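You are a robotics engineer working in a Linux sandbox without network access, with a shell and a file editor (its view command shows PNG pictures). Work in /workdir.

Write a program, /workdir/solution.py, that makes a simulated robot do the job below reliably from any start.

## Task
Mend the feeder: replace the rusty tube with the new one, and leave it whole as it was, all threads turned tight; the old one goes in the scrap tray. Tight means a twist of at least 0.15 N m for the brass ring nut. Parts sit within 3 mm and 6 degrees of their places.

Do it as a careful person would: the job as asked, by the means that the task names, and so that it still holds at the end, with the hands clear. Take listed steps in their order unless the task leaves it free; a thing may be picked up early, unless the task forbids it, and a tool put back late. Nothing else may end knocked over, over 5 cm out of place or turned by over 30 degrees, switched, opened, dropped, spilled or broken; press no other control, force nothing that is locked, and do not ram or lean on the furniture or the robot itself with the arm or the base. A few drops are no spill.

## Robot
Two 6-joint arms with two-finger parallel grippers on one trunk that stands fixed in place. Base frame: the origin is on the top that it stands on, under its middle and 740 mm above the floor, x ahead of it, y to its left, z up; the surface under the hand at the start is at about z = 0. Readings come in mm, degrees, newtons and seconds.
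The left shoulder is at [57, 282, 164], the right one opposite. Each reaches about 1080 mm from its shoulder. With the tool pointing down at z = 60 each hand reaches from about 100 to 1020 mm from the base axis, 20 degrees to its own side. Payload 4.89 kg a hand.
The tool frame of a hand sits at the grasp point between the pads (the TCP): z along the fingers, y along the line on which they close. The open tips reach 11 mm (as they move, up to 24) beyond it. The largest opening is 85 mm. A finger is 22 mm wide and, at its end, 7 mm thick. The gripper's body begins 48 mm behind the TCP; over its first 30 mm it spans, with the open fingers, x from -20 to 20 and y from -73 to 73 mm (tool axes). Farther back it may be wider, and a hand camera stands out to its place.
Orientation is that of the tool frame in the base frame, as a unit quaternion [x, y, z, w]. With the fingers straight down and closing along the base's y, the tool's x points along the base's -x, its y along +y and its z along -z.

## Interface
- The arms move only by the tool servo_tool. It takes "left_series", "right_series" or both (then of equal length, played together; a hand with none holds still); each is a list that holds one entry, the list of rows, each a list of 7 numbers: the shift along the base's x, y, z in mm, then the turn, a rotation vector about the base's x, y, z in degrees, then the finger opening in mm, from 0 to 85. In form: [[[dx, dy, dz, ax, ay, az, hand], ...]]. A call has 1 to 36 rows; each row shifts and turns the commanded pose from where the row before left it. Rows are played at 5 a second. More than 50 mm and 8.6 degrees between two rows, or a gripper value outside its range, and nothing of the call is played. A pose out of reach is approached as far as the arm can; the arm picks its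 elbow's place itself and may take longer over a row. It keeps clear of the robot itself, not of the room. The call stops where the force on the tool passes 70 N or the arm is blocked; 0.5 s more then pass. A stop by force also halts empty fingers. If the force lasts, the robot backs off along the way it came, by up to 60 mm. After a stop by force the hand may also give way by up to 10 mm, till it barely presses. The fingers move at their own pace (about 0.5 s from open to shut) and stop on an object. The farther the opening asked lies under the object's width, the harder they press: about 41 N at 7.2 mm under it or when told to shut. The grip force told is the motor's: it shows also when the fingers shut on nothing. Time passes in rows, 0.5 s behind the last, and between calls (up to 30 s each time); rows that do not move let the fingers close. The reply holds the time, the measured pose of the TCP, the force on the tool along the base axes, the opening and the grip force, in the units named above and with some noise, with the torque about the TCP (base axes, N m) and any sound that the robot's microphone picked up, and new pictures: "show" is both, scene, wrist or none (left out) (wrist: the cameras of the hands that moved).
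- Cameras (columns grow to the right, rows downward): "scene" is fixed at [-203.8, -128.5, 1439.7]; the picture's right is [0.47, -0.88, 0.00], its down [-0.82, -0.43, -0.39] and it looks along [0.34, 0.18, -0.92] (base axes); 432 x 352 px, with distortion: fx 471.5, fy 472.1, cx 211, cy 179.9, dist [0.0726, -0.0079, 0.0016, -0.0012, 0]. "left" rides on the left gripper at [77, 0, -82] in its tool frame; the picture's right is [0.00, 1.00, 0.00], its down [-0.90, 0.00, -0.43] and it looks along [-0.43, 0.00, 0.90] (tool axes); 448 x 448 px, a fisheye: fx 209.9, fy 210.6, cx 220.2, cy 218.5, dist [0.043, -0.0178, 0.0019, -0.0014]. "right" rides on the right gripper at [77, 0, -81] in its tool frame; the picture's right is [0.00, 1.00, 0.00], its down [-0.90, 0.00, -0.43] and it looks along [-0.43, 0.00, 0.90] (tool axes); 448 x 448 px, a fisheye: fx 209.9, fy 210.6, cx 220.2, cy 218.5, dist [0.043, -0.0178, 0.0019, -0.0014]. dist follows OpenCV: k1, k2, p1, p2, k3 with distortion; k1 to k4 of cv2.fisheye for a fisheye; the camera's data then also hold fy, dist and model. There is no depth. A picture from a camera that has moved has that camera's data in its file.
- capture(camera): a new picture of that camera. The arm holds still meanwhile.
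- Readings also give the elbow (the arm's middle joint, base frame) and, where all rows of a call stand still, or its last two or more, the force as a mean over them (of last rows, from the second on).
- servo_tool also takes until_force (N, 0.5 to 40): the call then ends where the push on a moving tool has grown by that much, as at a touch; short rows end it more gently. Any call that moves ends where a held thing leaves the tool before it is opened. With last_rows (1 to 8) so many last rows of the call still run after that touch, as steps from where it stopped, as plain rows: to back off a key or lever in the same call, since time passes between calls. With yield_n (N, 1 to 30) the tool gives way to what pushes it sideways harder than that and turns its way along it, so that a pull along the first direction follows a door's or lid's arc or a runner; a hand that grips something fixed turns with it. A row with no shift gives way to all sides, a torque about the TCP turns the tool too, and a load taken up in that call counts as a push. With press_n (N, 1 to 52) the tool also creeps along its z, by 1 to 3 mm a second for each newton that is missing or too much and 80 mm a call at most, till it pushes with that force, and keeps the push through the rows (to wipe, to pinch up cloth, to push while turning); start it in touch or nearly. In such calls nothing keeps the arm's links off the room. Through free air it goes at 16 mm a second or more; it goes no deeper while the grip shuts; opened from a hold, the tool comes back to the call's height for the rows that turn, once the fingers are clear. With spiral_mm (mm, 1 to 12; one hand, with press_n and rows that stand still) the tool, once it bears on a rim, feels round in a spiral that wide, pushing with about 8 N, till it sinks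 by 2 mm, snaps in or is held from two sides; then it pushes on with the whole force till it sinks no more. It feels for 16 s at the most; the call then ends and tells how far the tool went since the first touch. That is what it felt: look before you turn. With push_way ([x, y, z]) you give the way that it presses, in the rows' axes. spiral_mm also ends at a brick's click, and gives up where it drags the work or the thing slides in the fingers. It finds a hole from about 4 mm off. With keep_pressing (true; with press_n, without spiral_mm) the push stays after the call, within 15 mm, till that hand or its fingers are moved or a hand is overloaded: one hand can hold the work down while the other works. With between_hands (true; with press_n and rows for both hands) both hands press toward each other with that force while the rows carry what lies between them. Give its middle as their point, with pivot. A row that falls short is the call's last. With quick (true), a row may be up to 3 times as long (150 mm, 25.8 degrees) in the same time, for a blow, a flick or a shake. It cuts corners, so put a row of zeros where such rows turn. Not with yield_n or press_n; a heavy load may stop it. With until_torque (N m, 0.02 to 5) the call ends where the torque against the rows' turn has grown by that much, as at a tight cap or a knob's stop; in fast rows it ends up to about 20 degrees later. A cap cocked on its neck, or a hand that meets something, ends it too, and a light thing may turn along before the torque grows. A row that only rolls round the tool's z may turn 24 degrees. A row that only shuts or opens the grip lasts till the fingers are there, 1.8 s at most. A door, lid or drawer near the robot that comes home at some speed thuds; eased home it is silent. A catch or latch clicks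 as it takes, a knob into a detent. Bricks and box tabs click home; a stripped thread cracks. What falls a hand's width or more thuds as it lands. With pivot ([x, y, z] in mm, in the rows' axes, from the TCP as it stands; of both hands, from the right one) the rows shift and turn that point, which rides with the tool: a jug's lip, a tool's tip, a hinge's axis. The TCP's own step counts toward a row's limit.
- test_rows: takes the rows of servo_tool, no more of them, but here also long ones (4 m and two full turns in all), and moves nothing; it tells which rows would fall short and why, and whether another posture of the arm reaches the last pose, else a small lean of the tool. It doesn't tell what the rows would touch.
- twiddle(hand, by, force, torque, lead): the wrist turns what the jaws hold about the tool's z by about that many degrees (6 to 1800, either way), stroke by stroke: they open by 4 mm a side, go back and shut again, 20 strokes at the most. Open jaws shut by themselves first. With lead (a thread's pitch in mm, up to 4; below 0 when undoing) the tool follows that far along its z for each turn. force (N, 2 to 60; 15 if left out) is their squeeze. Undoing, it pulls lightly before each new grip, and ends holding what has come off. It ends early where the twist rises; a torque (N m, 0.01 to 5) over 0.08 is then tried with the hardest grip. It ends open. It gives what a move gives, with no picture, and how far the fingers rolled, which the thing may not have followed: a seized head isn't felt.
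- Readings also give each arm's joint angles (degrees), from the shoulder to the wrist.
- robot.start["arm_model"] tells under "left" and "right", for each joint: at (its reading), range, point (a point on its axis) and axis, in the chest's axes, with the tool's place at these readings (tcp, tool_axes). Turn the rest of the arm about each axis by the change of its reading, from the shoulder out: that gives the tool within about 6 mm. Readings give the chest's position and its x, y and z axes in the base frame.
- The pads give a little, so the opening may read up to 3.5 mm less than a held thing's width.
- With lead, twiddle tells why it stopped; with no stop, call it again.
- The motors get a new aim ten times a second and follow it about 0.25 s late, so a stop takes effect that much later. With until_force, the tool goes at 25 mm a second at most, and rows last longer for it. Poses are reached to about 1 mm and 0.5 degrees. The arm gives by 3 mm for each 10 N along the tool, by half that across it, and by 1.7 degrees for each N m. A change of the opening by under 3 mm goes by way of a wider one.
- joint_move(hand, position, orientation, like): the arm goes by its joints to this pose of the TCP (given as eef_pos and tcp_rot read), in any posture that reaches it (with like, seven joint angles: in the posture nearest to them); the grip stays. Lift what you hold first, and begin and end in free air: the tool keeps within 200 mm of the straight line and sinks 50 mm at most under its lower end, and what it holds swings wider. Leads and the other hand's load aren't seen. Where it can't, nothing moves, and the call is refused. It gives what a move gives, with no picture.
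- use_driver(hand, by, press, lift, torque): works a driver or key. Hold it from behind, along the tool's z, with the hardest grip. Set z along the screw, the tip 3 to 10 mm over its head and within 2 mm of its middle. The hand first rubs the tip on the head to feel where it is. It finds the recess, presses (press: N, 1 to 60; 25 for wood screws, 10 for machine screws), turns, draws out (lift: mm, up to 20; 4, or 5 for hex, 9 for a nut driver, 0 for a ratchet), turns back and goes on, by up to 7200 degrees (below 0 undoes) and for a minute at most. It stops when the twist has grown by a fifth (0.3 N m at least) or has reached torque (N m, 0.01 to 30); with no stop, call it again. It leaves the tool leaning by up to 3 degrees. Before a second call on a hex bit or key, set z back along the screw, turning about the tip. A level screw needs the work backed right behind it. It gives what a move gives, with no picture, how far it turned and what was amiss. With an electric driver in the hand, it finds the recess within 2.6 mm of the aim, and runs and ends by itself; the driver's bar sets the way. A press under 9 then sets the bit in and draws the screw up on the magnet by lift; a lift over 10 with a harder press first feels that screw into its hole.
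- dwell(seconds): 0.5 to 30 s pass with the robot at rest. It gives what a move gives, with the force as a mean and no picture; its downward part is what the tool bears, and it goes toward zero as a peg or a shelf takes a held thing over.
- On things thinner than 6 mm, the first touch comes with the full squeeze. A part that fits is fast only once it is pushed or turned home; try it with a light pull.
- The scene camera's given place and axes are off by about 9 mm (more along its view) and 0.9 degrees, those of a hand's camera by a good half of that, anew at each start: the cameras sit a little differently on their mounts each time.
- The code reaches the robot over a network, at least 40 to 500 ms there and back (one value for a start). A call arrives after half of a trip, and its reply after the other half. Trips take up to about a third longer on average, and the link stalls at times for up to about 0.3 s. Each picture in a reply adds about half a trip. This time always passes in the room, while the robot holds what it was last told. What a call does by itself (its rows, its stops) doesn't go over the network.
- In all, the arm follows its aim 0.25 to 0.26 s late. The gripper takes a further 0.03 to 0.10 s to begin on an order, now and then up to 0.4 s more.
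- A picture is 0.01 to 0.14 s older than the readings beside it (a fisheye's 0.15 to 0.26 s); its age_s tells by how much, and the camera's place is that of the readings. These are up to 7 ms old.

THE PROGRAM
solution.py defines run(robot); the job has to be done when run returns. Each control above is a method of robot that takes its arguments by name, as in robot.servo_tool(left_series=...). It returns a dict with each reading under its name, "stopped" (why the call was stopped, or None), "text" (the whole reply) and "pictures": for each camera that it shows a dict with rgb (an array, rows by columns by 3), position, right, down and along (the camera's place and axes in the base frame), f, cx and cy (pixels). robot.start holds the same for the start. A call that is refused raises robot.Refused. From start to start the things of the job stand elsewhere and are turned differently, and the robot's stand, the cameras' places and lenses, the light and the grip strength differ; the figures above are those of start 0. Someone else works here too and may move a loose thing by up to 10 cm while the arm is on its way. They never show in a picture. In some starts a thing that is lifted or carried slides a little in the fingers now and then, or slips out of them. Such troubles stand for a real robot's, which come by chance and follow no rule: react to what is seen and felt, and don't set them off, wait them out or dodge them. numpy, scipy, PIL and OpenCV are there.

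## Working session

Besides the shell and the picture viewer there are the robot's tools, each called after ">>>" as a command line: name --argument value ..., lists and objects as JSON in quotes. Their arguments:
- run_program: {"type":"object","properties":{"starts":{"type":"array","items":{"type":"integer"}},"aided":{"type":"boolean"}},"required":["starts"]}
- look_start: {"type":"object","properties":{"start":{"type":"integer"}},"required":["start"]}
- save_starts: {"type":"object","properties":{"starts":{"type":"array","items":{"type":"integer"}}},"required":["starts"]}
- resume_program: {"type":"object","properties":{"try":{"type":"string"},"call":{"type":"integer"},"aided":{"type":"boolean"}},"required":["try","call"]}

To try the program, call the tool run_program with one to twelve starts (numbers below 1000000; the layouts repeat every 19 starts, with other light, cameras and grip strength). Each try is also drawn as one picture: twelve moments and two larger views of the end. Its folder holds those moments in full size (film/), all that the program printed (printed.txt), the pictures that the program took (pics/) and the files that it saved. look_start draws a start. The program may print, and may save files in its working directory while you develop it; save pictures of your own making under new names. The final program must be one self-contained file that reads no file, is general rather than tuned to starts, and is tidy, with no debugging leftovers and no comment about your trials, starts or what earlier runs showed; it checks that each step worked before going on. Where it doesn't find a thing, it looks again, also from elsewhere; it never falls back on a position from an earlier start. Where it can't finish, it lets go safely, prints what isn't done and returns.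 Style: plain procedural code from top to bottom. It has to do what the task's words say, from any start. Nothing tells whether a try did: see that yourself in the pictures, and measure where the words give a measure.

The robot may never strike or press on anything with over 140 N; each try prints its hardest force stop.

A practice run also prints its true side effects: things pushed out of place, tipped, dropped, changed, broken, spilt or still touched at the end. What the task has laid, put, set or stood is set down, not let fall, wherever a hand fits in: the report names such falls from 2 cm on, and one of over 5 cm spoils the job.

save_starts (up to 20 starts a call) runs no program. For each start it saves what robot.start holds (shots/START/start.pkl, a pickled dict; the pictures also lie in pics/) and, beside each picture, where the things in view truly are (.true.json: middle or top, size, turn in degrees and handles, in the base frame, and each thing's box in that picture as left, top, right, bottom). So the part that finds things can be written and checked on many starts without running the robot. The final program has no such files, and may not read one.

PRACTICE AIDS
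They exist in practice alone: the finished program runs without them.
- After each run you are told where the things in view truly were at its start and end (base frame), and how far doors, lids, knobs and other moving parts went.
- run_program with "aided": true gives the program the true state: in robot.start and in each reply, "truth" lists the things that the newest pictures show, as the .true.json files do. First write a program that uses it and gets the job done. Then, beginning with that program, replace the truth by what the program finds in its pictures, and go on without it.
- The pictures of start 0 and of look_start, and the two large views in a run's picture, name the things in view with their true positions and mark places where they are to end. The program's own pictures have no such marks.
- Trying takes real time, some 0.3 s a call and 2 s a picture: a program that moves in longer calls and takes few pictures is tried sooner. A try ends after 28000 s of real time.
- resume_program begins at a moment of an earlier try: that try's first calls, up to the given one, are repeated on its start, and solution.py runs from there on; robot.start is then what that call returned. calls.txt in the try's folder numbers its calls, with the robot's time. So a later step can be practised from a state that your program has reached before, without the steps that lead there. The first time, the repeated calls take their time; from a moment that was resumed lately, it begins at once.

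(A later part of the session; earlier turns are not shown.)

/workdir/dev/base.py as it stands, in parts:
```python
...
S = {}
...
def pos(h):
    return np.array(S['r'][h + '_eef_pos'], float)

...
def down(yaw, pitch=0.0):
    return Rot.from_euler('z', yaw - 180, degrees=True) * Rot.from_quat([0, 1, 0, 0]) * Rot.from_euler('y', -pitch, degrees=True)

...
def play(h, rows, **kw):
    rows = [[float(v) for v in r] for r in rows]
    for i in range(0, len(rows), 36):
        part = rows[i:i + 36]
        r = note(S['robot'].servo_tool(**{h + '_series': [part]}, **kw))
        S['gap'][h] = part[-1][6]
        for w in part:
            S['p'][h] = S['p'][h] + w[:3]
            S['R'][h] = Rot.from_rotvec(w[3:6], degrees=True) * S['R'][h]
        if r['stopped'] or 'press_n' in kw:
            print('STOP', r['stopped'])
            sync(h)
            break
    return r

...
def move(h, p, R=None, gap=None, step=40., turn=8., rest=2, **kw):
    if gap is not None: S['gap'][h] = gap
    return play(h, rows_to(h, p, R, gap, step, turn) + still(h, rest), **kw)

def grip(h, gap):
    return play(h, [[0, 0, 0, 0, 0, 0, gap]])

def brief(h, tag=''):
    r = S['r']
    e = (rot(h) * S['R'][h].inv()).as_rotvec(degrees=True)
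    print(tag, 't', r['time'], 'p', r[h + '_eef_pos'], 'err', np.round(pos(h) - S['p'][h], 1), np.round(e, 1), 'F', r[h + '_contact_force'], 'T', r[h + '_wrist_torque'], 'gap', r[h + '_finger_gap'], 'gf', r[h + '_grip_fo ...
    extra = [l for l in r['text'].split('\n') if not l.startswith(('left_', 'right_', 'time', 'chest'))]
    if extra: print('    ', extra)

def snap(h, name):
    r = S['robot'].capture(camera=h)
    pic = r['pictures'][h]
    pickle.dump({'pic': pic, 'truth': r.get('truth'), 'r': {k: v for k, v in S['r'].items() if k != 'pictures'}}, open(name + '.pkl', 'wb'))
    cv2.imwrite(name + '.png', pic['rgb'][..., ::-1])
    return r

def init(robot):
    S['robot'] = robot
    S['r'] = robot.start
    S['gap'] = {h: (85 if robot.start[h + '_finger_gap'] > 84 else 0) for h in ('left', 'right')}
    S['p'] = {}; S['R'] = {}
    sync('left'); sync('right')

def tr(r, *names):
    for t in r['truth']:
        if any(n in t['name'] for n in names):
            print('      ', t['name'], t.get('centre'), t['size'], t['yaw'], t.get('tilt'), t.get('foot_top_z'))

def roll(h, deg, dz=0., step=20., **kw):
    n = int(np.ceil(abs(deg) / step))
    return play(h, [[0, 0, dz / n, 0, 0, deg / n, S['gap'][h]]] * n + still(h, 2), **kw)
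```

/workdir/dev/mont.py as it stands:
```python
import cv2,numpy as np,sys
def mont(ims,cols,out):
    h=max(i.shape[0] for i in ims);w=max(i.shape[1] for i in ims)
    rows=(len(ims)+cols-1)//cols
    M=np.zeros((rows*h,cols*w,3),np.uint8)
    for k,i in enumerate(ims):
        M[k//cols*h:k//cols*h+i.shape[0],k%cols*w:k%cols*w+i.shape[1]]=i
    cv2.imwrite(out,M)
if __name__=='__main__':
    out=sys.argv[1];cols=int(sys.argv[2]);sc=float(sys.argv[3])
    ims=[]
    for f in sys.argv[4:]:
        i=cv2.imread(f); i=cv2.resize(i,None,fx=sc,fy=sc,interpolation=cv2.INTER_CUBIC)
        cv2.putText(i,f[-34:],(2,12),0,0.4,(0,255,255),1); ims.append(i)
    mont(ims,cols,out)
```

```bash
cd /workdir; D=$(ls -d runs/* | tail -1); cat $D/printed.txt; tail -3 $D/calls.txt | cut -c1-200
```

```text
 t 3.4 p [226.3, 19.4, 328.3] err [ 1.3 -0.6 -1.7] [-0.   0.2 -0. ] F [-0.1, -0.1, 0.5] T [-0.02, 0.01, 0.01] gap 85.2 gf 0.0 J7 -40.6 
     ["left joints allow a turn about the tool's z of: [130.0, -210.0]"]
 t 5.1 p [226.5, 19.5, 328.3] err [ 1.5 -0.5 -1.7] [-0.1  0.1 -0. ] F [-0.6, -0.7, 1.4] T [0.0, -0.01, 0.02] gap 85.2 gf 0.1 J7 -40.6 
     ["left joints allow a turn about the tool's z of: [130.0, -210.0]"]
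[1, 0, 0] t 6.4 p [226.5, 19.5, 328.3] err [ 0.5 -0.5 -1.7] [-0.1  0.1 -0. ] F [-0.1, 0.1, 1.0] T [0.02, 0.03, -0.01] gap 85.2 gf 0.1 J7 -40.6 
     ["left joints allow a turn about the tool's z of: [130.0, -210.0]"]
[0, 1, 0] t 7.7 p [226.5, 19.5, 328.3] err [ 0.5 -1.5 -1.7] [-0.1  0.1 -0. ] F [-0.6, -0.8, 0.5] T [0.01, 0.0, 0.01] gap 85.2 gf 0.1 J7 -40.6 
     ["left joints allow a turn about the tool's z of: [130.0, -210.0]"]
[-0.5, 0, 0] t 8.9 p [224.9, 20.0, 328.1] err [-0.6 -1.  -1.9] [-0.1  0.1 -0. ] F [0.3, -0.1, 0.0] T [-0.01, 0.01, -0.04] gap 85.2 gf 0.2 J7 -40.5 
     ["left joints allow a turn about the tool's z of: [130.0, -210.0]"]
[0, -0.5, 0] t 10.2 p [224.9, 20.0, 328.2] err [-0.6 -0.5 -1.8] [-0.1  0.1 -0. ] F [0.7, 0.2, 0.6] T [0.03, 0.0, 0.03] gap 85.2 gf 0.1 J7 -40.5 
     ["left joints allow a turn about the tool's z of: [130.0, -210.0]"]
[-0.5, -0.5, 0] t 11.5 p [224.9, 20.0, 328.1] err [-0.1 -0.  -1.9] [-0.1  0.1 -0. ] F [-0.2, -0.4, 0.0] T [0.04, 0.02, -0.02] gap 85.2 gf 0.1 J7 -40.5 
     ["left joints allow a turn about the tool's z of: [130.0, -210.0]"]
 t 13.0 p [224.7, 19.4, 261.5] err [-0.3 -0.6  1.5] [-0.1  0.1 -0. ] F [-0.7, 0.2, 0.0] T [0.0, 0.01, -0.01] gap 50.3 gf 0.1 J7 -40.4 
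     ["left joints allow a turn about the tool's z of: [130.0, -210.0]"]
 t 14.7 p [224.4, 17.9, 221.1] err [-0.6 -2.1  0.1] [-0.1  0.1 -0. ] F [0.7, 1.1, -1.2] T [-0.02, -0.03, 0.0] gap 50.3 gf 0.0 J7 -40.3 
     ["left joints allow a turn about the tool's z of: [130.0, -210.0]"]
grip t 16.0 p [224.5, 17.9, 221.5] err [-0.5 -2.1  0.5] [-0.2 -0.  -0. ] F [-0.6, 1.2, 1.2] T [0.02, -0.06, 0.03] gap 6.2 gf 39.6 J7 -40.3 
     ["left joints allow a turn about the tool's z of: [130.0, -210.0]"]
       brass ring nut [225.0, 20.0, 206.0] [36.0, 18.0, 45.0] -90.0 0 [184.0, 229.0]
       nut feeder job board [421.0, 200.0, 11.0] [880.0, 540.0, 21.0] -90.0 0 [0.0, 21.0]
10deg t 18.4 p [225.5, 19.0, 221.9] err [ 0.5 -1.   0.9] [-0.2  0.1 -0.6] F [-1.2, -3.9, 3.5] T [-0.2, -0.06, -0.16] gap 6.2 gf 40.1 J7 -31.2 
     ["left joints allow a turn about the tool's z of: [140.0, -200.0]"]
10deg t 20.5 p [225.6, 19.1, 222.0] err [ 0.6 -0.9  1. ] [-0.3 -0.1 -0.2] F [2.3, -3.6, 4.1] T [-0.12, -0.06, -0.15] gap 6.2 gf 39.3 J7 -20.7 
     ["left joints allow a turn about the tool's z of: [150.0, -190.0]"]
10deg t 22.6 p [225.2, 19.6, 222.3] err [ 0.2 -0.4  1.3] [-0.4 -0.2 -0.1] F [3.0, -3.3, 2.6] T [-0.19, -0.09, -0.01] gap 6.2 gf 39.6 J7 -10.6 
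     ["left joints allow a turn about the tool's z of: [160.0, -180.0]"]
30deg t 24.2 p [225.8, 19.1, 222.0] err [ 0.8 -0.9  1. ] [ 0.1 -0.3 -0.3] F [2.0, 2.1, 3.2] T [0.0, -0.02, 0.0] gap 6.2 gf 40.1 J7 19.5 
     ["left joints allow a turn about the tool's z of: [190.0, -150.0]"]
30deg t 25.9 p [225.6, 19.5, 222.2] err [ 0.6 -0.5  1.2] [ 0.  -0.3  0.1] F [2.2, 1.4, 3.1] T [0.03, -0.15, -0.05] gap 6.2 gf 40.2 J7 49.8 
     ["left joints allow a turn about the tool's z of: [220.0, -120.0]"]
30deg t 27.7 p [225.4, 19.4, 222.5] err [ 0.4 -0.6  1.5] [ 0.3 -0.3  0.1] F [2.4, 3.6, 4.0] T [0.12, -0.14, -0.03] gap 6.2 gf 39.4 J7 79.9 
     ["left joints allow a turn about the tool's z of: [250.0, -90.0]"]
30deg t 29.4 p [225.3, 20.2, 222.4] err [0.3 0.2 1.4] [ 0.2 -0.  -0.2] F [0.4, 3.2, 2.9] T [0.3, -0.07, -0.03] gap 6.2 gf 39.9 J7 109.4 
     ["left joints allow a turn about the tool's z of: [280.0, -60.0]"]
30deg t 31.1 p [224.6, 20.1, 222.3] err [-0.4  0.1  1.3] [ 0.3 -0.2 -0.3] F [-2.5, 3.8, 6.0] T [0.21, 0.11, -0.02] gap 6.2 gf 40.0 J7 139.4 
     ["left joints allow a turn about the tool's z of: [310.0, -30.0]"]
       brass ring nut [225.0, 18.0, 207.0] [36.0, 18.0, 45.0] 90.0 0 [185.0, 230.0]
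       nut feeder job board [421.0, 200.0, 11.0] [880.0, 540.0, 21.0] -90.0 0 [0.0, 21.0]
back t 36.0 p [224.7, 19.3, 220.2] err [-0.3 -0.7 -0.8] [0.1 0.2 0. ] F [0.2, -0.7, 0.2] T [-0.02, 0.06, 0.0] gap 55.5 gf 0.1 J7 -40.5 
     ["left joints allow a turn about the tool's z of: [130.0, -210.0]"]
grip t 37.5 p [224.5, 18.9, 222.2] err [-0.5 -1.1  1.2] [0.  0.2 0. ] F [-1.9, 0.5, 5.2] T [0.0, -0.03, -0.03] gap 6.1 gf 39.2 J7 -40.5 
     ["left joints allow a turn about the tool's z of: [130.0, -210.0]"]
turned t 40.4 p [225.0, 19.9, 222.9] err [ 0.  -0.1  1.9] [ 0.2  0.1 -0.2] F [-2.2, 3.6, 8.0] T [0.06, 0.03, -0.02] gap 6.1 gf 39.5 J7 139.5 
     ["left joints allow a turn about the tool's z of: [310.0, -30.0]"]
       brass ring nut [225.0, 19.0, 207.0] [36.0, 18.0, 45.0] -90.0 0 [185.0, 230.0]
       nut feeder job board [421.0, 200.0, 11.0] [880.0, 540.0, 21.0] -90.0 0 [0.0, 21.0]
back t 45.3 p [224.7, 19.4, 221.2] err [-0.3 -0.6  0.2] [-0.2  0.1  0.2] F [0.0, -0.7, -0.8] T [0.05, 0.01, -0.04] gap 55.0 gf 0.0 J7 -40.4 
     ["left joints allow a turn about the tool's z of: [130.0, -210.0]"]
grip t 46.5 p [224.4, 19.5, 222.7] err [-0.6 -0.5  1.7] [-0.2  0.1  0.2] F [-1.0, 1.0, 4.2] T [-0.03, -0.03, -0.03] gap 5.7 gf 39.8 J7 -40.4 
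     ["left joints allow a turn about the tool's z of: [130.0, -210.0]"]
turned t 49.4 p [224.6, 19.8, 223.2] err [-0.4 -0.2  2.2] [ 0.2 -0.1 -0.2] F [-1.8, 1.5, 5.9] T [0.04, 0.03, -0.02] gap 5.7 gf 39.8 J7 139.6 
     ["left joints allow a turn about the tool's z of: [310.0, -30.0]"]
       brass ring nut [225.0, 20.0, 208.0] [36.0, 18.0, 45.0] 90.0 0 [185.0, 230.0]
       nut feeder job board [421.0, 200.0, 11.0] [880.0, 540.0, 21.0] -90.0 0 [0.0, 21.0]
back t 54.3 p [224.6, 19.6, 220.6] err [-0.4 -0.4 -0.4] [ 0.1  0.1 -0.2] F [0.5, 0.0, 0.0] T [-0.04, -0.01, 0.0] gap 54.7 gf 0.0 J7 -40.5 
     ["left joints allow a turn about the tool's z of: [130.0, -210.0]"]
grip t 55.8 p [225.0, 19.2, 223.2] err [ 0.  -0.8  2.2] [0. 0. 0.] F [0.2, 1.7, 5.6] T [-0.03, -0.04, -0.06] gap 6.2 gf 40.1 J7 -40.5 
     ["left joints allow a turn about the tool's z of: [130.0, -210.0]"]
turned t 58.7 p [225.0, 18.5, 224.2] err [ 0.  -1.5  3.2] [ 0.2 -0.1  0.2] F [-1.2, 3.9, 8.7] T [0.19, 0.07, 0.01] gap 6.2 gf 39.8 J7 139.9 
     ["left joints allow a turn about the tool's z of: [310.0, -30.0]"]
       brass ring nut [225.0, 18.0, 209.0] [36.0, 18.0, 45.0] -90.0 0 [186.0, 231.0]
       nut feeder job board [421.0, 200.0, 11.0] [880.0, 540.0, 21.0] -90.0 0 [0.0, 21.0]
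back t 63.4 p [224.5, 19.5, 220.7] err [-0.5 -0.5 -0.3] [ 0.   0.2 -0.2] F [-0.5, 0.2, 0.3] T [0.02, -0.01, 0.01] gap 54.7 gf 0.2 J7 -40.5 
     ["left joints allow a turn about the tool's z of: [130.0, -210.0]"]
grip t 64.7 p [225.3, 19.2, 223.9] err [ 0.3 -0.8  2.9] [-0.1  0.1  0. ] F [-0.3, 1.2, 7.0] T [0.0, 0.0, -0.01] gap 5.9 gf 39.8 J7 -40.5 
     ["left joints allow a turn about the tool's z of: [130.0, -210.0]"]
turned t 67.5 p [225.4, 19.8, 224.2] err [ 0.4 -0.2  3.2] [ 0.1 -0.1 -0.2] F [-1.2, -0.7, 9.4] T [0.13, 0.06, -0.02] gap 5.9 gf 39.9 J7 139.4 
     ["left joints allow a turn about the tool's z of: [310.0, -30.0]"]
       brass ring nut [225.0, 20.0, 209.0] [36.0, 18.0, 45.0] 90.0 0 [186.0, 231.0]
       nut feeder job board [421.0, 200.0, 11.0] [880.0, 540.0, 21.0] -90.0 0 [0.0, 21.0]
38 64.7 s servo_tool
39 67.5 s servo_tool
40 67.7 s capture
```

```bash
cd /workdir; python3 - <<'E'
s=open('dev/base.py').read()
s=s.replace("('left_', 'right_', 'time', 'chest')","('left_', 'right_', 'time', 'chest', 'left joints', 'right joints')")
s=s.replace("""    print(tag, 't', r['time'], 'p', r[h + '_eef_pos'], 'err', np.round(pos(h) - S['p'][h], 1), np.round(e, 1), 'F', r[h + '_contact_force'], 'T', r[h + '_wrist_torque'], 'gap', r[h + '_finger_gap'], 'gf', r[h + '_grip_force'], 'J7', r[h + '_joint angles'][6], r['stopped'] or '')""",
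"""    f = lambda v: ' '.join('%g' % round(float(x), 2) for x in v)
    print(tag, 't%.0f' % r['time'], 'p', f(r[h + '_eef_pos']), 'e', f(np.round(pos(h) - S['p'][h], 1)), 'F', f(r[h + '_contact_force']), 'T', f(r[h + '_wrist_torque']), 'g', r[h + '_finger_gap'], round(r[h + '_grip_force']), r['stopped'] or '')""")
s=s.replace("if any(n in t['name'] for n in names):","if any(n in t['name'] for n in names) and 'board' not in t['name']:")
open('dev/base.py','w').write(s)
E
cat > dev/e3.py <<'E'
def run(robot):
    init(robot)
    h='left'
    S['p'][h]=np.array([225,20,221.]); S['R'][h]=down(270)
    z=223.5
    for k in range(18):
        grip(h,55); S['gap'][h]=55; move(h,[225,20,z]); roll(h,-180,step=22.5); grip(h,0)
        roll(h,180,step=22.5); brief(h,f'{k} turned')
        move(h,[225,20,z+4],rest=5); brief(h,'   pull')
        if k%4==0: tr(robot.capture(camera='scene'),'nut','foot','roof')
        if S['r'][h+'_contact_force'][2]>-1.0:
            move(h,[225,20,z+8],rest=5); brief(h,'   pull2')
            if S['r'][h+'_contact_force'][2]>-1.0: break
        z+=0.5
        move(h,[225,20,z])
    tr(snap(h,'g1'),'nut','foot','roof')
E
cat dev/base.py dev/e3.py > solution.py
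```

```text
(no output)
```

>>> resume_program --try "runs/004_start0" --call 39 --aided true

```text
start 0: the program ran to its end; ended at 169 s after 59 calls; force stops 0; side effects: nf nut is still touched; picture: runs/005_start0/film.png
truly, at the start (base frame, mm): new tube middle [158.0, 192.0, 69.0], turned -54.0 degrees; feeder roof middle [225.0, 20.0, 155.0], turned -90.0 degrees; red rain cap middle [225.0, 20.0, 178.0], turned -90.0 degrees; brass ring nut middle [225.0, 20.0, 206.0], turned -90.0 degrees; rusty tube middle [225.0, 20.0, 81.0], turned -90.0 degrees; scrap tray top [225.0, -158.0, 16.0], turned -90.0 degrees; leaflet middle [592.0, 426.0, 145.0], turned -90.0 degrees; nut feeder job board middle [421.0, 200.0, 11.0], turned -90.0 degrees
truly, at the end (base frame, mm): new tube middle [158.0, 192.0, 69.0], turned -54.0 degrees; feeder roof middle [225.0, 20.0, 155.0], turned -90.0 degrees; red rain cap middle [225.0, 20.0, 178.0], turned -90.0 degrees; brass ring nut middle [225.0, 20.0, 219.0], turned 90.0 degrees; rusty tube middle [225.0, 20.0, 81.0], turned -90.0 degrees; scrap tray top [225.0, -158.0, 16.0], turned -90.0 degrees; feeder foot middle [225.0, 20.0, 103.0], turned -90.0 degrees; scrap tray middle [225.0, -158.0, 27.0], turned -90.0 degrees; nut feeder job board middle [421.0, 200.0, 11.0], turned -90.0 degrees
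0 turned t77 p 224.5 20.3 224.7 e -0.5 0.3 1.2 F -0.8 2.7 5.3 T 0.06 0.03 0.01 g 6.2 40 
   pull t79 p 224.5 20.3 226.6 e -0.5 0.3 -0.9 F 0.3 -0.3 -3.8 T 0.01 0.01 0 g 6.2 40 
       feeder roof [225.0, 19.0, 157.0] [120.0, 117.0, 34.0] -90.0 0 [140.0, 174.0]
       brass ring nut [225.0, 19.0, 211.0] [36.0, 18.0, 45.0] -90.0 0 [189.0, 234.0]
       feeder foot [225.0, 19.0, 104.0] [110.0, 110.0, 181.0] -90.0 0 [14.0, 195.0]
1 turned t90 p 224.5 19.6 225 e -0.5 -0.4 1 F 1.9 2.7 5.6 T 0.08 0.04 -0.02 g 6.3 40 
   pull t92 p 224.6 19.5 225.7 e -0.4 -0.5 -2.3 F -0.7 0.2 -4 T 0.03 -0.03 -0.01 g 6.3 39 
2 turned t102 p 224.7 19.6 225.6 e -0.3 -0.4 1.1 F -2.1 0.6 5.5 T 0.06 0.03 -0.05 g 5.9 41 
   pull t104 p 224.8 19.6 226.5 e -0.2 -0.4 -2 F -0.2 -0.2 -3.7 T 0.01 -0.02 0.01 g 5.9 39 
3 turned t115 p 224.6 19.9 226.2 e -0.4 -0.1 1.2 F -0.7 0.8 5 T 0.02 0 -0.03 g 6.2 40 
   pull t117 p 224.7 19.8 227.1 e -0.3 -0.2 -1.9 F 1.1 -0.3 -3.4 T 0 0.01 0 g 6.2 40 
4 turned t127 p 224.8 19.5 226.7 e -0.2 -0.5 1.2 F -2.2 2.5 2.5 T 0.16 0.09 -0.01 g 6.0 40 
   pull t129 p 224.8 19.9 228.6 e -0.2 -0.1 -0.9 F 0 1.1 -3.8 T 0.19 0.06 0 g 6.0 40 
       feeder roof [225.0, 19.0, 157.0] [120.0, 117.0, 34.0] -90.0 0 [140.0, 174.0]
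       brass ring nut [225.0, 19.0, 213.0] [36.0, 18.0, 45.0] -90.0 0 [191.0, 236.0]
       feeder foot [225.0, 19.0, 104.0] [110.0, 110.0, 181.0] -90.0 0 [14.0, 195.0]
5 turned t140 p 225 19.6 227.2 e 0 -0.4 1.2 F -1.2 0.6 6.2 T 0.04 0.03 0 g 5.9 40 
   pull t142 p 224.9 19.6 227.2 e -0.1 -0.4 -2.8 F -0.3 0 -2.7 T 0.01 -0.01 0.02 g 5.9 40 
6 turned t153 p 224.6 20.2 227.6 e -0.4 0.2 1.1 F 1.6 1.4 3.2 T 0.05 0.02 0 g 6.2 41 
   pull t155 p 224.3 19.4 228.8 e -0.7 -0.6 -1.7 F 0.4 0.4 -4.3 T 0.06 -0.04 0.01 g 6.2 39 
7 turned t165 p 225 20.2 227.8 e 0 0.2 0.8 F 0.4 0.6 4.2 T 0.02 0.01 -0.01 g 5.9 40 
   pull t167 p 224.5 19.9 229.7 e -0.5 -0.1 -1.3 F 0.2 -0.8 -0.6 T -0.02 0 0 g 5.9 40 
   pull2 t169 p 224.6 19.8 234 e -0.4 -0.2 -1 F -0.5 0 -0.3 T 0 -0.04 0 g 5.9 39 
       feeder roof [225.0, 20.0, 155.0] [120.0, 117.0, 34.0] -90.0 0 [138.0, 172.0]
       brass ring nut [225.0, 20.0, 219.0] [36.0, 18.0, 45.0] 90.0 0 [196.0, 241.0]
       feeder foot [225.0, 20.0, 103.0] [110.0, 110.0, 181.0] -90.0 0 [12.0, 193.0]
```

```bash
cd /workdir; D=$(ls -d runs/* | tail -1); head -n -22 $D/printed.txt
```

```text
0 turned t77 p 224.5 20.3 224.7 e -0.5 0.3 1.2 F -0.8 2.7 5.3 T 0.06 0.03 0.01 g 6.2 40 
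   pull t79 p 224.5 20.3 226.6 e -0.5 0.3 -0.9 F 0.3 -0.3 -3.8 T 0.01 0.01 0 g 6.2 40 
       feeder roof [225.0, 19.0, 157.0] [120.0, 117.0, 34.0] -90.0 0 [140.0, 174.0]
       brass ring nut [225.0, 19.0, 211.0] [36.0, 18.0, 45.0] -90.0 0 [189.0, 234.0]
```

```bash
cd /workdir; cat > dev/cam.py <<'E'
import numpy as np, cv2, pickle
def project(pic, P):
    d = np.asarray(P, float) - pic['position']
    x, y, z = d @ pic['right'], d @ pic['down'], d @ pic['along']
    k = pic['dist']
    if pic['model'] == 'fisheye':
        r = np.hypot(x, y) + 1e-9
        t = np.arctan2(r, z)
        s = t * (1 + k[0]*t**2 + k[1]*t**4 + k[2]*t**6 + k[3]*t**8) / r
        u, v = x * s, y * s
    else:
        a, b = x / z, y / z
        q = a*a + b*b
        s = 1 + k[0]*q + k[1]*q*q + k[4]*q**3
        u = a*s + 2*k[2]*a*b + k[3]*(q + 2*a*a)
        v = b*s + k[2]*(q + 2*b*b) + 2*k[3]*a*b
    return np.stack([pic['f']*u + pic['cx'], pic['fy']*v + pic['cy']], -1)
def sample(pic, P, interp=cv2.INTER_CUBIC):
    uv = project(pic, P).astype(np.float32)
    return cv2.remap(pic['rgb'], uv[..., 0], uv[..., 1], interp)
def side(pic, c, z0, z1, half, res=0.2, grid=10):
    c=np.array(c,float); d = c[:2]-pic['position'][:2]; d/=np.linalg.norm(d); u=np.array([d[1],-d[0],0])
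    a=np.arange(-half,half,res); z=np.arange(z1,z0,-res)
    P=np.array([c[0],c[1],0])+a[None,:,None]*u+z[:,None,None]*np.array([0,0,1.])
    im=sample(pic,P)[...,::-1].copy()
    for zz in range(int(np.ceil(z0/grid))*grid,int(z1),grid):
        y=int((z1-zz)/res); cv2.line(im,(0,y),(25,y),(0,255,255),1); cv2.putText(im,str(zz),(27,y+4),0,0.45,(0,255,255),1)
        for aa in range(-int(half//grid)*grid,int(half),grid): cv2.circle(im,(int((aa+half)/res),y),1,(255,0,255),-1)
    return im
def top(pic,c,z,half,res=0.2,grid=10):
    a=np.arange(half,-half,-res)
    P=np.stack(np.broadcast_arrays(c[0]+a[:,None],c[1]+a[None,:],z+0*a[:,None]),-1)
    im=sample(pic,P)[...,::-1].copy()
    if grid:
      for i in range(-int(half//grid)*grid,int(half),grid):
        for j in range(-int(half//grid)*grid,int(half),grid): cv2.circle(im,(int((half-j)/res),int((half-i)/res)),1 if (i or j) else 3,(255,0,255),-1)
    return im
def load(f): return pickle.load(open(f,'rb'))['pic']
E
cd dev; python3 - <<'E'
from cam import *
from mont import mont
D='../runs/003_start0/'
a=side(load(D+'a6.pkl'),[225,20],120,240,70,0.2)
b=side(load(D+'a7.pkl'),[225,20],0,190,70,0.25)
c=side(load(D+'a7.pkl'),[158,192],0,140,45,0.25)
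print(load(D+'a6.pkl')['position'],load(D+'a7.pkl')['position'])
H=max(i.shape[0] for i in (a,b,c))
cv2.imwrite('m.png',np.hstack([cv2.copyMakeBorder(i,0,H-i.shape[0],0,0,0) for i in (a,b,c)]))
E
```

```text
[419.1  23.5 193.8] [430.2  18.6 116.8]
```

View /workdir/dev/m.png

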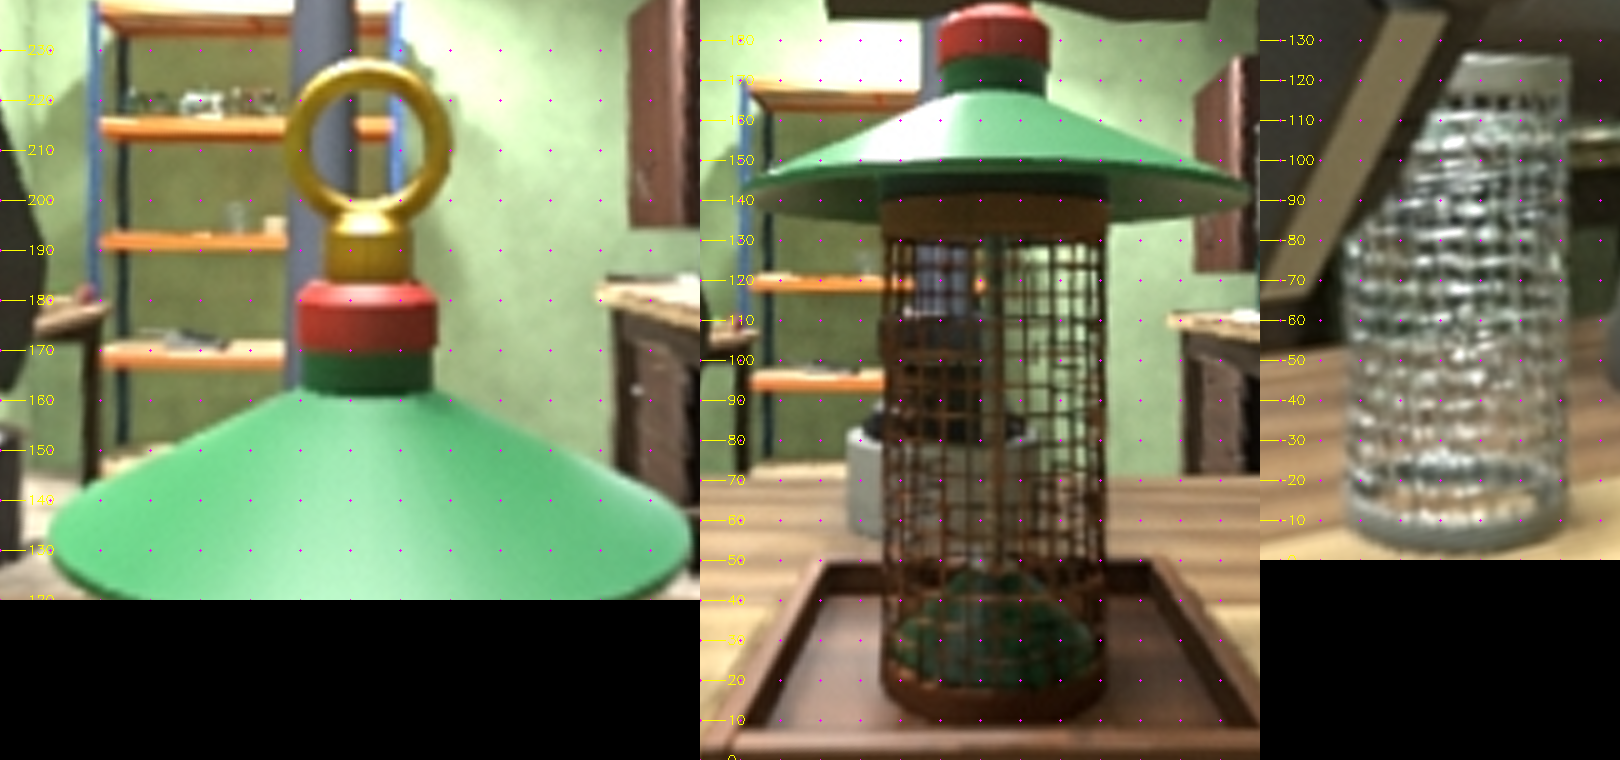

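```bash
cd /workdir; cat >> dev/base.py <<'E'

def settle(h, p, tol=0.6, tries=4, axes=(1, 1, 0)):
    log = []
    for k in range(tries + 1):
        e = (np.array(p, float) - pos(h)) * axes
        log.append(np.round(e, 1).tolist())
        if np.linalg.norm(e) < tol or k == tries: break
        play(h, [[*e, 0, 0, 0, S['gap'][h]]])
    print('   settle', log)

def T(name, r=None):
    r = r or S['robot'].start
    for t in r['truth']:
        if t['name'] == name: return np.array(t.get('centre', t.get('top')), float)
E
cat > dev/e4.py <<'E'
def run(robot):
    init(robot)
    h='left'
    move('right',[400,-560,430],rest=0)
    c=T('brass ring nut'); x,y=c[:2]
    move(h,[x+30,y+80,400],down(90)); snap(h,'s0')
    move(h,[x,y,270],down(90),gap=85); snap(h,'s1')
    move(h,[x,y,270],down(180),turn=8.5); snap(h,'s2')
    move(h,[x,y,270],down(270),turn=8.5); snap(h,'s3')
    roll(h,-180,step=22.5)
    z=221.
    move(h,[x,y,z],gap=46,rest=0); settle(h,[x,y,z])
    for k in range(18):
        rows=[[0,0,0,0,0,0,0]]+[[0,0,0.25,0,0,22.5,0]]*8
        if k>=10: rows+=[[0,0,3,0,0,0,0]]+[[0,0,0,0,0,0,0]]*4
        play(h,rows); 
        if k>=10 or k==0: brief(h,f'{k}')
        if k>=10 and S['r'][h+'_contact_force'][2]>-1.5: break
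        play(h,([[0,0,-3,0,0,0,0]] if k>=10 else [])+[[0,0,0,0,0,0,46]]+[[0,0,-1.5/8,0,0,-22.5,46]]*8)
    print('nut off at',pos(h))
    move(h,[x,y,260],rest=0); snap(h,'n0')
    roll(h,-180,step=22.5)
    move(h,[x+170,y-60,260],rest=0); move(h,[x+170,y-60,60],rest=0)
    move(h,[x+170,y-60,40],until_force=3,rest=0); brief(h,'nut down'); grip(h,50)
    move(h,[x+170,y-60,100]); tr(snap(h,'n1'),'nut')
    for name,zz,zb,px,py in (('cap',197,172,x+170,y+20),('roof',188,138,x+170,y+140)):
        move(h,[*S['p'][h][:2],260],rest=0)
        move(h,[x,y,250],gap=50); snap(h,name+'0')
        move(h,[x,y,zz],rest=0); settle(h,[x,y,zz]); grip(h,0); brief(h,name); snap(h,name+'1')
        move(h,[x,y,zz+70],step=10); brief(h,name+' up'); tr(snap(h,name+'2'),'cap','roof','foot','tube')
        zt=zz-zb+12
        move(h,[px,py,zz+70],rest=0); move(h,[px,py,zt+8],rest=0)
        move(h,[px,py,zt-8],until_force=3,rest=0); brief(h,name+' down'); grip(h,50)
        move(h,[px,py,zt+50]); tr(snap(h,name+'3'),'cap','roof')
    move(h,[*S['p'][h][:2],260],rest=0)
    move(h,[x,y,230],gap=85); print(snap(h,'d0')['truth'])
    move(h,[x,y+110,230],down(90,35)); snap(h,'d1')
E
cat dev/base.py dev/e4.py > solution.py
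```

```text
(no output)
```

>>> run_program --starts '[0,11,5]' --aided true

```text
start 0: the program ran to its end; ended at 141 s after 81 calls; force stops 2, the hardest at 78 N; side effects: nf base was pushed out of place; picture: runs/006_start0/film.png
truly, at the start (base frame, mm): new tube middle [158.0, 192.0, 69.0], turned -54.0 degrees; feeder roof middle [225.0, 20.0, 155.0], turned -90.0 degrees; red rain cap middle [225.0, 20.0, 178.0], turned -90.0 degrees; brass ring nut middle [225.0, 20.0, 206.0], turned -90.0 degrees; rusty tube middle [225.0, 20.0, 81.0], turned -90.0 degrees; scrap tray top [225.0, -158.0, 16.0], turned -90.0 degrees; leaflet middle [592.0, 426.0, 145.0], turned -90.0 degrees; nut feeder job board middle [421.0, 200.0, 11.0], turned -90.0 degrees
truly, at the end (base frame, mm): new tube middle [158.0, 192.0, 69.0], turned -54.0 degrees; feeder roof middle [394.0, -40.0, 155.0], turned 103.0 degrees; red rain cap middle [394.0, -40.0, 178.0], turned 107.0 degrees; brass ring nut middle [394.0, -40.0, 212.0], turned -90.0 degrees; rusty tube middle [394.0, -39.0, 81.0], turned 103.0 degrees; scrap tray top [225.0, -158.0, 16.0], turned -90.0 degrees; nut feeder job board middle [421.0, 200.0, 11.0], turned -90.0 degrees; feeder foot middle [394.0, -40.0, 103.0], turned 103.0 degrees; scrap tray middle [225.0, -158.0, 27.0], turned -90.0 degrees
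he commanded pose now lies on the row's line, as far along as the tool got"]
       feeder roof [394.0, -40.0, 155.0] [120.0, 117.0, 34.0] 103.0 0 [138.0, 172.0]
       red rain cap [394.0, -40.0, 178.0] [28.0, 27.0, 12.0] 107.0 0 [172.0, 184.0]
   settle [[2.7, -1.2, 0.0], [-0.5, 0.2, 0.0]]
roof t123 p 225.8 19.4 186.9 e -1.9 0.6 -1.1 F 0.2 -2.1 0 T -0.02 0.01 0 g 0.3 31 
     ['stops so far: 2, the hardest at 78 N']
roof up t126 p 224.9 18.6 258.1 e -0.1 -1.4 0.1 F 0.1 0.3 0.1 T 0 -0.01 0 g 0.3 31 
     ['stops so far: 2, the hardest at 78 N']
       new tube [158.0, 192.0, 69.0] [56.0, 55.0, 114.0] -54.0 0 [12.0, 126.0]
       feeder roof [394.0, -40.0, 155.0] [120.0, 117.0, 34.0] 103.0 0 [138.0, 172.0]
       red rain cap [394.0, -40.0, 178.0] [28.0, 27.0, 12.0] 107.0 0 [172.0, 184.0]
       rusty tube [394.0, -39.0, 81.0] [56.0, 55.0, 114.0] 103.0 0 [24.0, 138.0]
       feeder foot [394.0, -40.0, 103.0] [110.0, 110.0, 181.0] 103.0 0 [12.0, 193.0]
roof down t131 p 394.5 159.2 53 e -0.5 -0.8 -1 F -0.1 -1 0.1 T -0.04 0.02 -0.01 g 0.3 31 
     ['stops so far: 2, the hardest at 78 N']
       feeder roof [394.0, -40.0, 155.0] [120.0, 117.0, 34.0] 103.0 0 [138.0, 172.0]
       red rain cap [394.0, -40.0, 178.0] [28.0, 27.0, 12.0] 107.0 0 [172.0, 184.0]
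[{'name': 'new tube', 'centre': [158.0, 192.0, 69.0], 'size': [56.0, 55.0, 114.0], 'yaw': -54.0, 'tilt': 0, 'foot_top_z': [12.0, 126.0]}, {'name': 'feeder roof', 'centre': [394.0, -40.0, 155.0], 'size': [120.0, 117.0, 34.0], 'yaw': 103.0, 'tilt': 0, 'foot_top_z': [138.0, 172.0]}, {'name': 'red rain cap', 'centre': [394.0, -40.0, 178.0], 'size': [28.0, 27.0, 12.0], 'yaw': 107.0, 'tilt': 0, 'foot_top_z': [172.0, 184.0]}, {'name': 'brass ring nut', 'centre': [394.0, -40.0, 212.0], 'size': [36.0, 18.0, 45.0], 'yaw': -90.0, 'tilt': 0, 'foot_top_z': [189.0, 234.0]}, {'name': 'rusty tube', 'centre': [394.0, -39.0, 81.0], 'size': [56.0, 55.0, 114.0], 'yaw': 103.0, 'tilt': 0, 'foot_top_z': [24.0, 138.0]}, {'name': 'scrap tray', 'top': [225.0, -158.0, 16.0], 'size': [144.0, 114.0], 'yaw': -90.0}, {'name': 'feeder foot', 'centre': [394.0, -40.0, 103.0], 'size': [110.0, 110.0, 181.0], 'yaw': 103.0, 'tilt': 0, 'foot_top_z': [12.0, 193.0]}, {'name': 'scrap tray', 'centre': [225.0, -158.0, 27.0], 'size': [150.0, 120.0, 30.0], 'yaw': -90.0, 'tilt': 0, 'foot_top_z': [12.0, 42.0]}, {'name': 'nut feeder job board', 'centre': [421.0, 200.0, 11.0], 'size': [880.0, 540.0, 21.0], 'yaw': -90.0, 'tilt': 0, 'foot_top_z': [0.0, 21.0]}]

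start 11: the program ran to its end; ended at 165 s after 82 calls; force stops 0; side effects: none; picture: runs/006_start11/film.png
truly, at the start (base frame, mm): new tube middle [124.0, 84.0, 27.0], turned -93.0 degrees; feeder roof middle [275.0, -130.0, 155.0], turned -90.0 degrees; red rain cap middle [275.0, -130.0, 178.0], turned -90.0 degrees; brass ring nut middle [275.0, -130.0, 206.0], turned -90.0 degrees; rusty tube middle [275.0, -130.0, 81.0], turned -90.0 degrees; scrap tray top [275.0, -308.0, 16.0], turned -90.0 degrees; nut feeder job board middle [471.0, 50.0, 11.0], turned -90.0 degrees
truly, at the end (base frame, mm): new tube middle [124.0, 84.0, 27.0], turned -93.0 degrees; black collar middle [276.0, -130.0, 141.0], turned -90.0 degrees; feeder roof middle [447.0, 10.0, 29.0], turned -90.0 degrees; red rain cap middle [444.0, -110.0, 18.0], turned -90.0 degrees; brass ring nut middle [446.0, -190.0, 34.0], turned -96.0 degrees; rusty tube middle [276.0, -130.0, 81.0], turned -90.0 degrees; scrap tray top [275.0, -308.0, 16.0], turned -90.0 degrees; feeder foot middle [276.0, -130.0, 103.0], turned -90.0 degrees; nut feeder job board middle [471.0, 50.0, 11.0], turned -90.0 degrees; scrap tray middle [275.0, -308.0, 27.0], turned -90.0 degrees
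124.0, 84.0, 27.0] [56.0, 55.0, 114.0] -93.0 90 [0.0, 55.0]
       feeder roof [275.0, -130.0, 225.0] [120.0, 117.0, 34.0] -90.0 0 [208.0, 243.0]
       red rain cap [444.0, -110.0, 18.0] [28.0, 27.0, 12.0] -90.0 0 [12.0, 24.0]
       rusty tube [276.0, -130.0, 81.0] [56.0, 55.0, 114.0] -90.0 0 [24.0, 138.0]
       feeder foot [276.0, -130.0, 103.0] [110.0, 110.0, 181.0] -90.0 0 [12.0, 193.0]
STOP stopped in row 1 (left hand): the force on the tool changed by as much as was asked; the commanded pose now lies on the row's line, as far along as the tool got
roof down t154 p 446.6 9.6 61.1 e 0 0 0 F 0.2 -0.7 0 T 0.01 0.01 -0.01 g 24.8 31 stopped in row 1 (left hand): the force on the tool changed by as much as was asked; the commanded pose now lies on the row's line, as far along as the tool got
     ["stopped in row 1 (left hand): the force on the tool changed by as much as was asked; the commanded pose now lies on the row's line, as far along as the tool got"]
       feeder roof [447.0, 10.0, 29.0] [120.0, 117.0, 34.0] -90.0 0 [12.0, 46.0]
       red rain cap [444.0, -110.0, 18.0] [28.0, 27.0, 12.0] -90.0 0 [12.0, 24.0]
[{'name': 'new tube', 'centre': [124.0, 84.0, 27.0], 'size': [56.0, 55.0, 114.0], 'yaw': -93.0, 'tilt': 90, 'foot_top_z': [0.0, 55.0]}, {'name': 'black collar', 'centre': [276.0, -130.0, 141.0], 'size': [58.0, 58.0, 19.0], 'yaw': -90.0, 'tilt': 0, 'foot_top_z': [131.0, 150.0]}, {'name': 'feeder roof', 'centre': [447.0, 10.0, 29.0], 'size': [120.0, 117.0, 34.0], 'yaw': -90.0, 'tilt': 0, 'foot_top_z': [12.0, 46.0]}, {'name': 'red rain cap', 'centre': [444.0, -110.0, 18.0], 'size': [28.0, 27.0, 12.0], 'yaw': -90.0, 'tilt': 0, 'foot_top_z': [12.0, 24.0]}, {'name': 'brass ring nut', 'centre': [446.0, -190.0, 34.0], 'size': [36.0, 18.0, 45.0], 'yaw': -96.0, 'tilt':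 0, 'foot_top_z': [12.0, 57.0]}, {'name': 'rusty tube', 'centre': [276.0, -130.0, 81.0], 'size': [56.0, 55.0, 114.0], 'yaw': -90.0, 'tilt': 0, 'foot_top_z': [24.0, 138.0]}, {'name': 'scrap tray', 'top': [275.0, -308.0, 16.0], 'size': [144.0, 114.0], 'yaw': -90.0}, {'name': 'feeder foot', 'centre': [276.0, -130.0, 103.0], 'size': [110.0, 110.0, 181.0], 'yaw': -90.0, 'tilt': 0, 'foot_top_z': [12.0, 193.0]}, {'name': 'scrap tray', 'centre': [275.0, -308.0, 27.0], 'size': [150.0, 120.0, 30.0], 'yaw': -90.0, 'tilt': 0, 'foot_top_z': [12.0, 42.0]}, {'name': 'nut feeder job board', 'centre': [471.0, 50.0, 11.0], 'size': [880.0, 540.0, 21.0], 'yaw': -90.0, 'tilt': 0, 'foot_top_z': [0.0, 21.0]}]

start 5: the program ran to its end; ended at 140 s after 82 calls; force stops 2, the hardest at 85 N; side effects: nf base was pushed out of place; picture: runs/006_start5/film.png
truly, at the start (base frame, mm): new tube middle [242.0, 335.0, 69.0], turned -49.0 degrees; feeder roof middle [225.0, 70.0, 155.0], turned -90.0 degrees; red rain cap middle [225.0, 70.0, 178.0], turned -90.0 degrees; brass ring nut middle [225.0, 70.0, 206.0], turned -90.0 degrees; rusty tube middle [225.0, 70.0, 81.0], turned -90.0 degrees; scrap tray top [225.0, -108.0, 16.0], turned -90.0 degrees; leaflet middle [592.0, 476.0, 145.0], turned -90.0 degrees; nut feeder job board middle [421.0, 250.0, 11.0], turned -90.0 degrees
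truly, at the end (base frame, mm): new tube middle [242.0, 335.0, 69.0], turned -49.0 degrees; feeder roof middle [394.0, 4.0, 155.0], turned 104.0 degrees; red rain cap middle [394.0, 4.0, 178.0], turned 104.0 degrees; brass ring nut middle [394.0, 5.0, 212.0], turned -90.0 degrees; rusty tube middle [393.0, 5.0, 81.0], turned 102.0 degrees; scrap tray top [225.0, -108.0, 16.0], turned -90.0 degrees; nut feeder job board middle [421.0, 250.0, 11.0], turned -90.0 degrees; feeder foot middle [394.0, 5.0, 103.0], turned 102.0 degrees; scrap tray middle [225.0, -108.0, 27.0], turned -90.0 degrees
ch as was asked; the commanded pose now lies on the row's line, as far along as the tool got"]
       feeder roof [394.0, 4.0, 155.0] [120.0, 117.0, 34.0] 104.0 0 [138.0, 172.0]
       red rain cap [394.0, 4.0, 178.0] [28.0, 27.0, 12.0] 104.0 0 [172.0, 184.0]
   settle [[-0.4, -1.0, 0.0], [-0.6, 0.0, 0.0]]
roof t123 p 224.7 70 186.3 e 0.1 1 -1.7 F 0.6 -0.4 -0.7 T -0.03 -0.04 -0.01 g 0.0 27 
     ['stops so far: 2, the hardest at 85 N']
roof up t126 p 225.2 70.3 257.5 e 0.2 0.3 -0.5 F 0 -0.6 -0.5 T 0.04 0.01 -0.02 g 0.0 27 
     ['stops so far: 2, the hardest at 85 N']
       new tube [242.0, 335.0, 69.0] [56.0, 55.0, 114.0] -49.0 0 [12.0, 126.0]
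       feeder roof [394.0, 4.0, 155.0] [120.0, 117.0, 34.0] 104.0 0 [138.0, 172.0]
       red rain cap [394.0, 4.0, 178.0] [28.0, 27.0, 12.0] 104.0 0 [172.0, 184.0]
       rusty tube [393.0, 5.0, 81.0] [56.0, 55.0, 114.0] 102.0 0 [24.0, 138.0]
       feeder foot [394.0, 5.0, 103.0] [110.0, 110.0, 181.0] 102.0 0 [12.0, 193.0]
roof down t131 p 396.4 207.1 52.9 e 1.4 -2.9 -1.1 F 1 0.3 -0.1 T 0 -0.02 -0.02 g 0.0 27 
     ['stops so far: 2, the hardest at 85 N']
       feeder roof [394.0, 4.0, 155.0] [120.0, 117.0, 34.0] 104.0 0 [138.0, 172.0]
       red rain cap [394.0, 4.0, 178.0] [28.0, 27.0, 12.0] 104.0 0 [172.0, 184.0]
[{'name': 'new tube', 'centre': [242.0, 335.0, 69.0], 'size': [56.0, 55.0, 114.0], 'yaw': -49.0, 'tilt': 0, 'foot_top_z': [12.0, 126.0]}, {'name': 'feeder roof', 'centre': [394.0, 4.0, 155.0], 'size': [120.0, 117.0, 34.0], 'yaw': 104.0, 'tilt': 0, 'foot_top_z': [138.0, 172.0]}, {'name': 'red rain cap', 'centre': [394.0, 4.0, 178.0], 'size': [28.0, 27.0, 12.0], 'yaw': 104.0, 'tilt': 0, 'foot_top_z': [172.0, 184.0]}, {'name': 'brass ring nut', 'centre': [394.0, 5.0, 212.0], 'size': [36.0, 18.0, 45.0], 'yaw': -90.0, 'tilt': 0, 'foot_top_z': [189.0, 234.0]}, {'name': 'rusty tube', 'centre': [393.0, 5.0, 81.0], 'size': [56.0, 55.0, 114.0], 'yaw': 102.0, 'tilt': 0, 'foot_top_z': [24.0, 138.0]}, {'name': 'scrap tray', 'top': [225.0, -108.0, 16.0], 'size': [144.0, 114.0], 'yaw': -90.0}, {'name': 'feeder foot', 'centre': [394.0, 5.0, 103.0], 'size': [110.0, 110.0, 181.0], 'yaw': 102.0, 'tilt': 0, 'foot_top_z': [12.0, 193.0]}, {'name': 'scrap tray', 'centre': [225.0, -108.0, 27.0], 'size': [150.0, 120.0, 30.0], 'yaw': -90.0, 'tilt': 0, 'foot_top_z': [12.0, 42.0]}, {'name': 'nut feeder job board', 'centre': [421.0, 250.0, 11.0], 'size': [880.0, 540.0, 21.0], 'yaw': -90.0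, 'tilt': 0, 'foot_top_z': [0.0, 21.0]}]
```

```bash
cd /workdir; ls runs
```

```text
002_start11
003_start0
004_start0
005_start0
006_start0
006_start11
006_start5
```

```bash
cd /workdir; sed -i "s/print('STOP', r\['stopped'\])/pass/; s/r\['stopped'\] or '')/(r['stopped'] or '')[:70])/; s/'left joints', 'right joints')/'left joints', 'right joints', 'stop')/" dev/base.py; for s in 0 5 11; do echo == $s; grep -v "^STOP\|^     \['\|^     \[\"\|^\[{" runs/006_start$s/printed.txt | cut -c1-130 | head -$([ $s = 11 ] && echo 30 || echo 5); done; python3 dev/mont.py dev/m.png 3 1.2 runs/006_start11/{n0,cap1,cap2,roof2,d0,d1}.png
```

```text
== 0
   settle [[0.4, -1.4, -0.0], [-0.6, 0.4, -0.0], [-0.5, 0.3, -0.0]]
0 t24 p 225 19.6 222.4 e 0.2 0.6 -0.6 F 0.6 0.5 -2.4 T 0.02 0 0.02 g 6.4 40 
10 t84 p 225.2 19.1 228 e 0.4 0.1 -3 F 0.3 4.4 6.4 T 0.28 -0.03 -0.04 g 6.2 39 
nut off at [225.2  19.1 228. ]
nut down t92 p 393.9 -38.9 226.7 e 0 0 0 F -0.3 -0.3 -2 T -0.01 -0.03 0 g 6.2 40 stopped in row 1 (left hand): the force on the to
== 5
   settle [[1.7, -1.5, -0.0], [-0.4, 1.0, 0.0], [-0.4, 0.9, 0.0], [-0.2, -0.2, 0.0]]
0 t25 p 225.8 69.8 222.8 e -0.1 -0.6 -0.2 F -2.3 2.8 1.3 T 0.32 0.14 -0.01 g 6.1 37 
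10 t84 p 225.4 69.8 227.4 e -0.5 -0.6 -3.6 F -2.9 0.9 4.7 T -0.01 0.04 -0.01 g 5.7 37 
nut off at [225.4  69.8 227.4]
nut down t92 p 393.4 7 226.9 e 0 0 0 F -0.1 0 -2.7 T -0.02 -0.04 0.01 g 5.7 37 stopped in row 1 (left hand): the force on the tool
== 11
   settle [[0.0, -0.2, -0.0]]
0 t23 p 275.2 -130.8 222.6 e 0.2 -0.8 -0.4 F -0.5 1.2 0.7 T 0.07 0.01 -0.01 g 5.9 32 
10 t87 p 275.4 -130.6 224.6 e 0.4 -0.6 -6.4 F 0.7 -0.2 -4.3 T 0.03 0.02 -0.02 g 18.1 32 
11 t94 p 275 -130.1 224.4 e 0 -0.1 -7.1 F 0.5 1 -2.4 T 0.01 -0.01 0 g 18.0 32 
12 t101 p 275.7 -130.8 225.5 e 0.7 -0.8 -6.5 F 0.6 0.9 0.4 T -0.02 0.02 -0.02 g 18.1 32 
nut off at [ 275.7 -130.8  225.5]
nut down t111 p 445.8 -191.4 43.4 e 0 0 0 F 1.1 0.8 -1.1 T 0.01 0.01 0 g 18.1 32 stopped in row 1 (left hand): the force on the to
       brass ring nut [446.0, -190.0, 34.0] [36.0, 18.0, 45.0] -96.0 0 [12.0, 57.0]
   settle [[1.7, 0.0, -0.0], [-1.0, -0.1, -0.0], [-0.1, 0.0, -0.0]]
cap t123 p 275.1 -129.9 197.5 e -0.6 0.2 0.5 F 0.6 0.6 -0.1 T 0.01 0 0.01 g 26.7 32 
cap up t127 p 274.5 -129 267.4 e -0.5 1 0.4 F -0.6 0.5 -0.4 T -0.02 0.01 0 g 26.7 32 
       new tube [124.0, 84.0, 27.0] [56.0, 55.0, 114.0] -93.0 90 [0.0, 55.0]
       feeder roof [276.0, -130.0, 155.0] [120.0, 117.0, 34.0] -90.0 0 [138.0, 172.0]
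       red rain cap [275.0, -129.0, 248.0] [28.0, 27.0, 12.0] -90.0 0 [242.0, 254.0]
       rusty tube [276.0, -130.0, 81.0] [56.0, 55.0, 114.0] -90.0 0 [24.0, 138.0]
       feeder foot [276.0, -130.0, 103.0] [110.0, 110.0, 181.0] -90.0 0 [12.0, 193.0]
cap down t132 p 444 -109.6 37.7 e 0 0 0 F -0.8 0.5 0.8 T 0.01 0.01 -0.02 g 26.7 32 stopped in row 1 (left hand): the force on the 
       feeder roof [276.0, -130.0, 155.0] [120.0, 117.0, 34.0] -90.0 0 [138.0, 172.0]
       red rain cap [444.0, -110.0, 18.0] [28.0, 27.0, 12.0] -90.0 0 [12.0, 24.0]
   settle [[1.6, 0.9, 0.0], [-1.0, -0.5, 0.0], [0.1, 0.0, 0.0]]
roof t145 p 275.3 -129.8 187.3 e -0.3 -0.2 -0.7 F -0.4 0.1 0.4 T 0.04 0.03 -0.02 g 24.8 32 
roof up t148 p 275 -129.4 257.9 e -0 0.6 -0.1 F 0.2 0.2 -0.4 T 0 -0.01 0 g 24.8 32 
       new tube [124.0, 84.0, 27.0] [56.0, 55.0, 114.0] -93.0 90 [0.0, 55.0]
       feeder roof [275.0, -130.0, 225.0] [120.0, 117.0, 34.0] -90.0 0 [208.0, 243.0]
       red rain cap [444.0, -110.0, 18.0] [28.0, 27.0, 12.0] -90.0 0 [12.0, 24.0]
       rusty tube [276.0, -130.0, 81.0] [56.0, 55.0, 114.0] -90.0 0 [24.0, 138.0]
       feeder foot [276.0, -130.0, 103.0] [110.0, 110.0, 181.0] -90.0 0 [12.0, 193.0]
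roof down t154 p 446.6 9.6 61.1 e 0 0 0 F 0.2 -0.7 0 T 0.01 0.01 -0.01 g 24.8 31 stopped in row 1 (left hand): the force on the to
       feeder roof [447.0, 10.0, 29.0] [120.0, 117.0, 34.0] -90.0 0 [12.0, 46.0]
       red rain cap [444.0, -110.0, 18.0] [28.0, 27.0, 12.0] -90.0 0 [12.0, 24.0]
```

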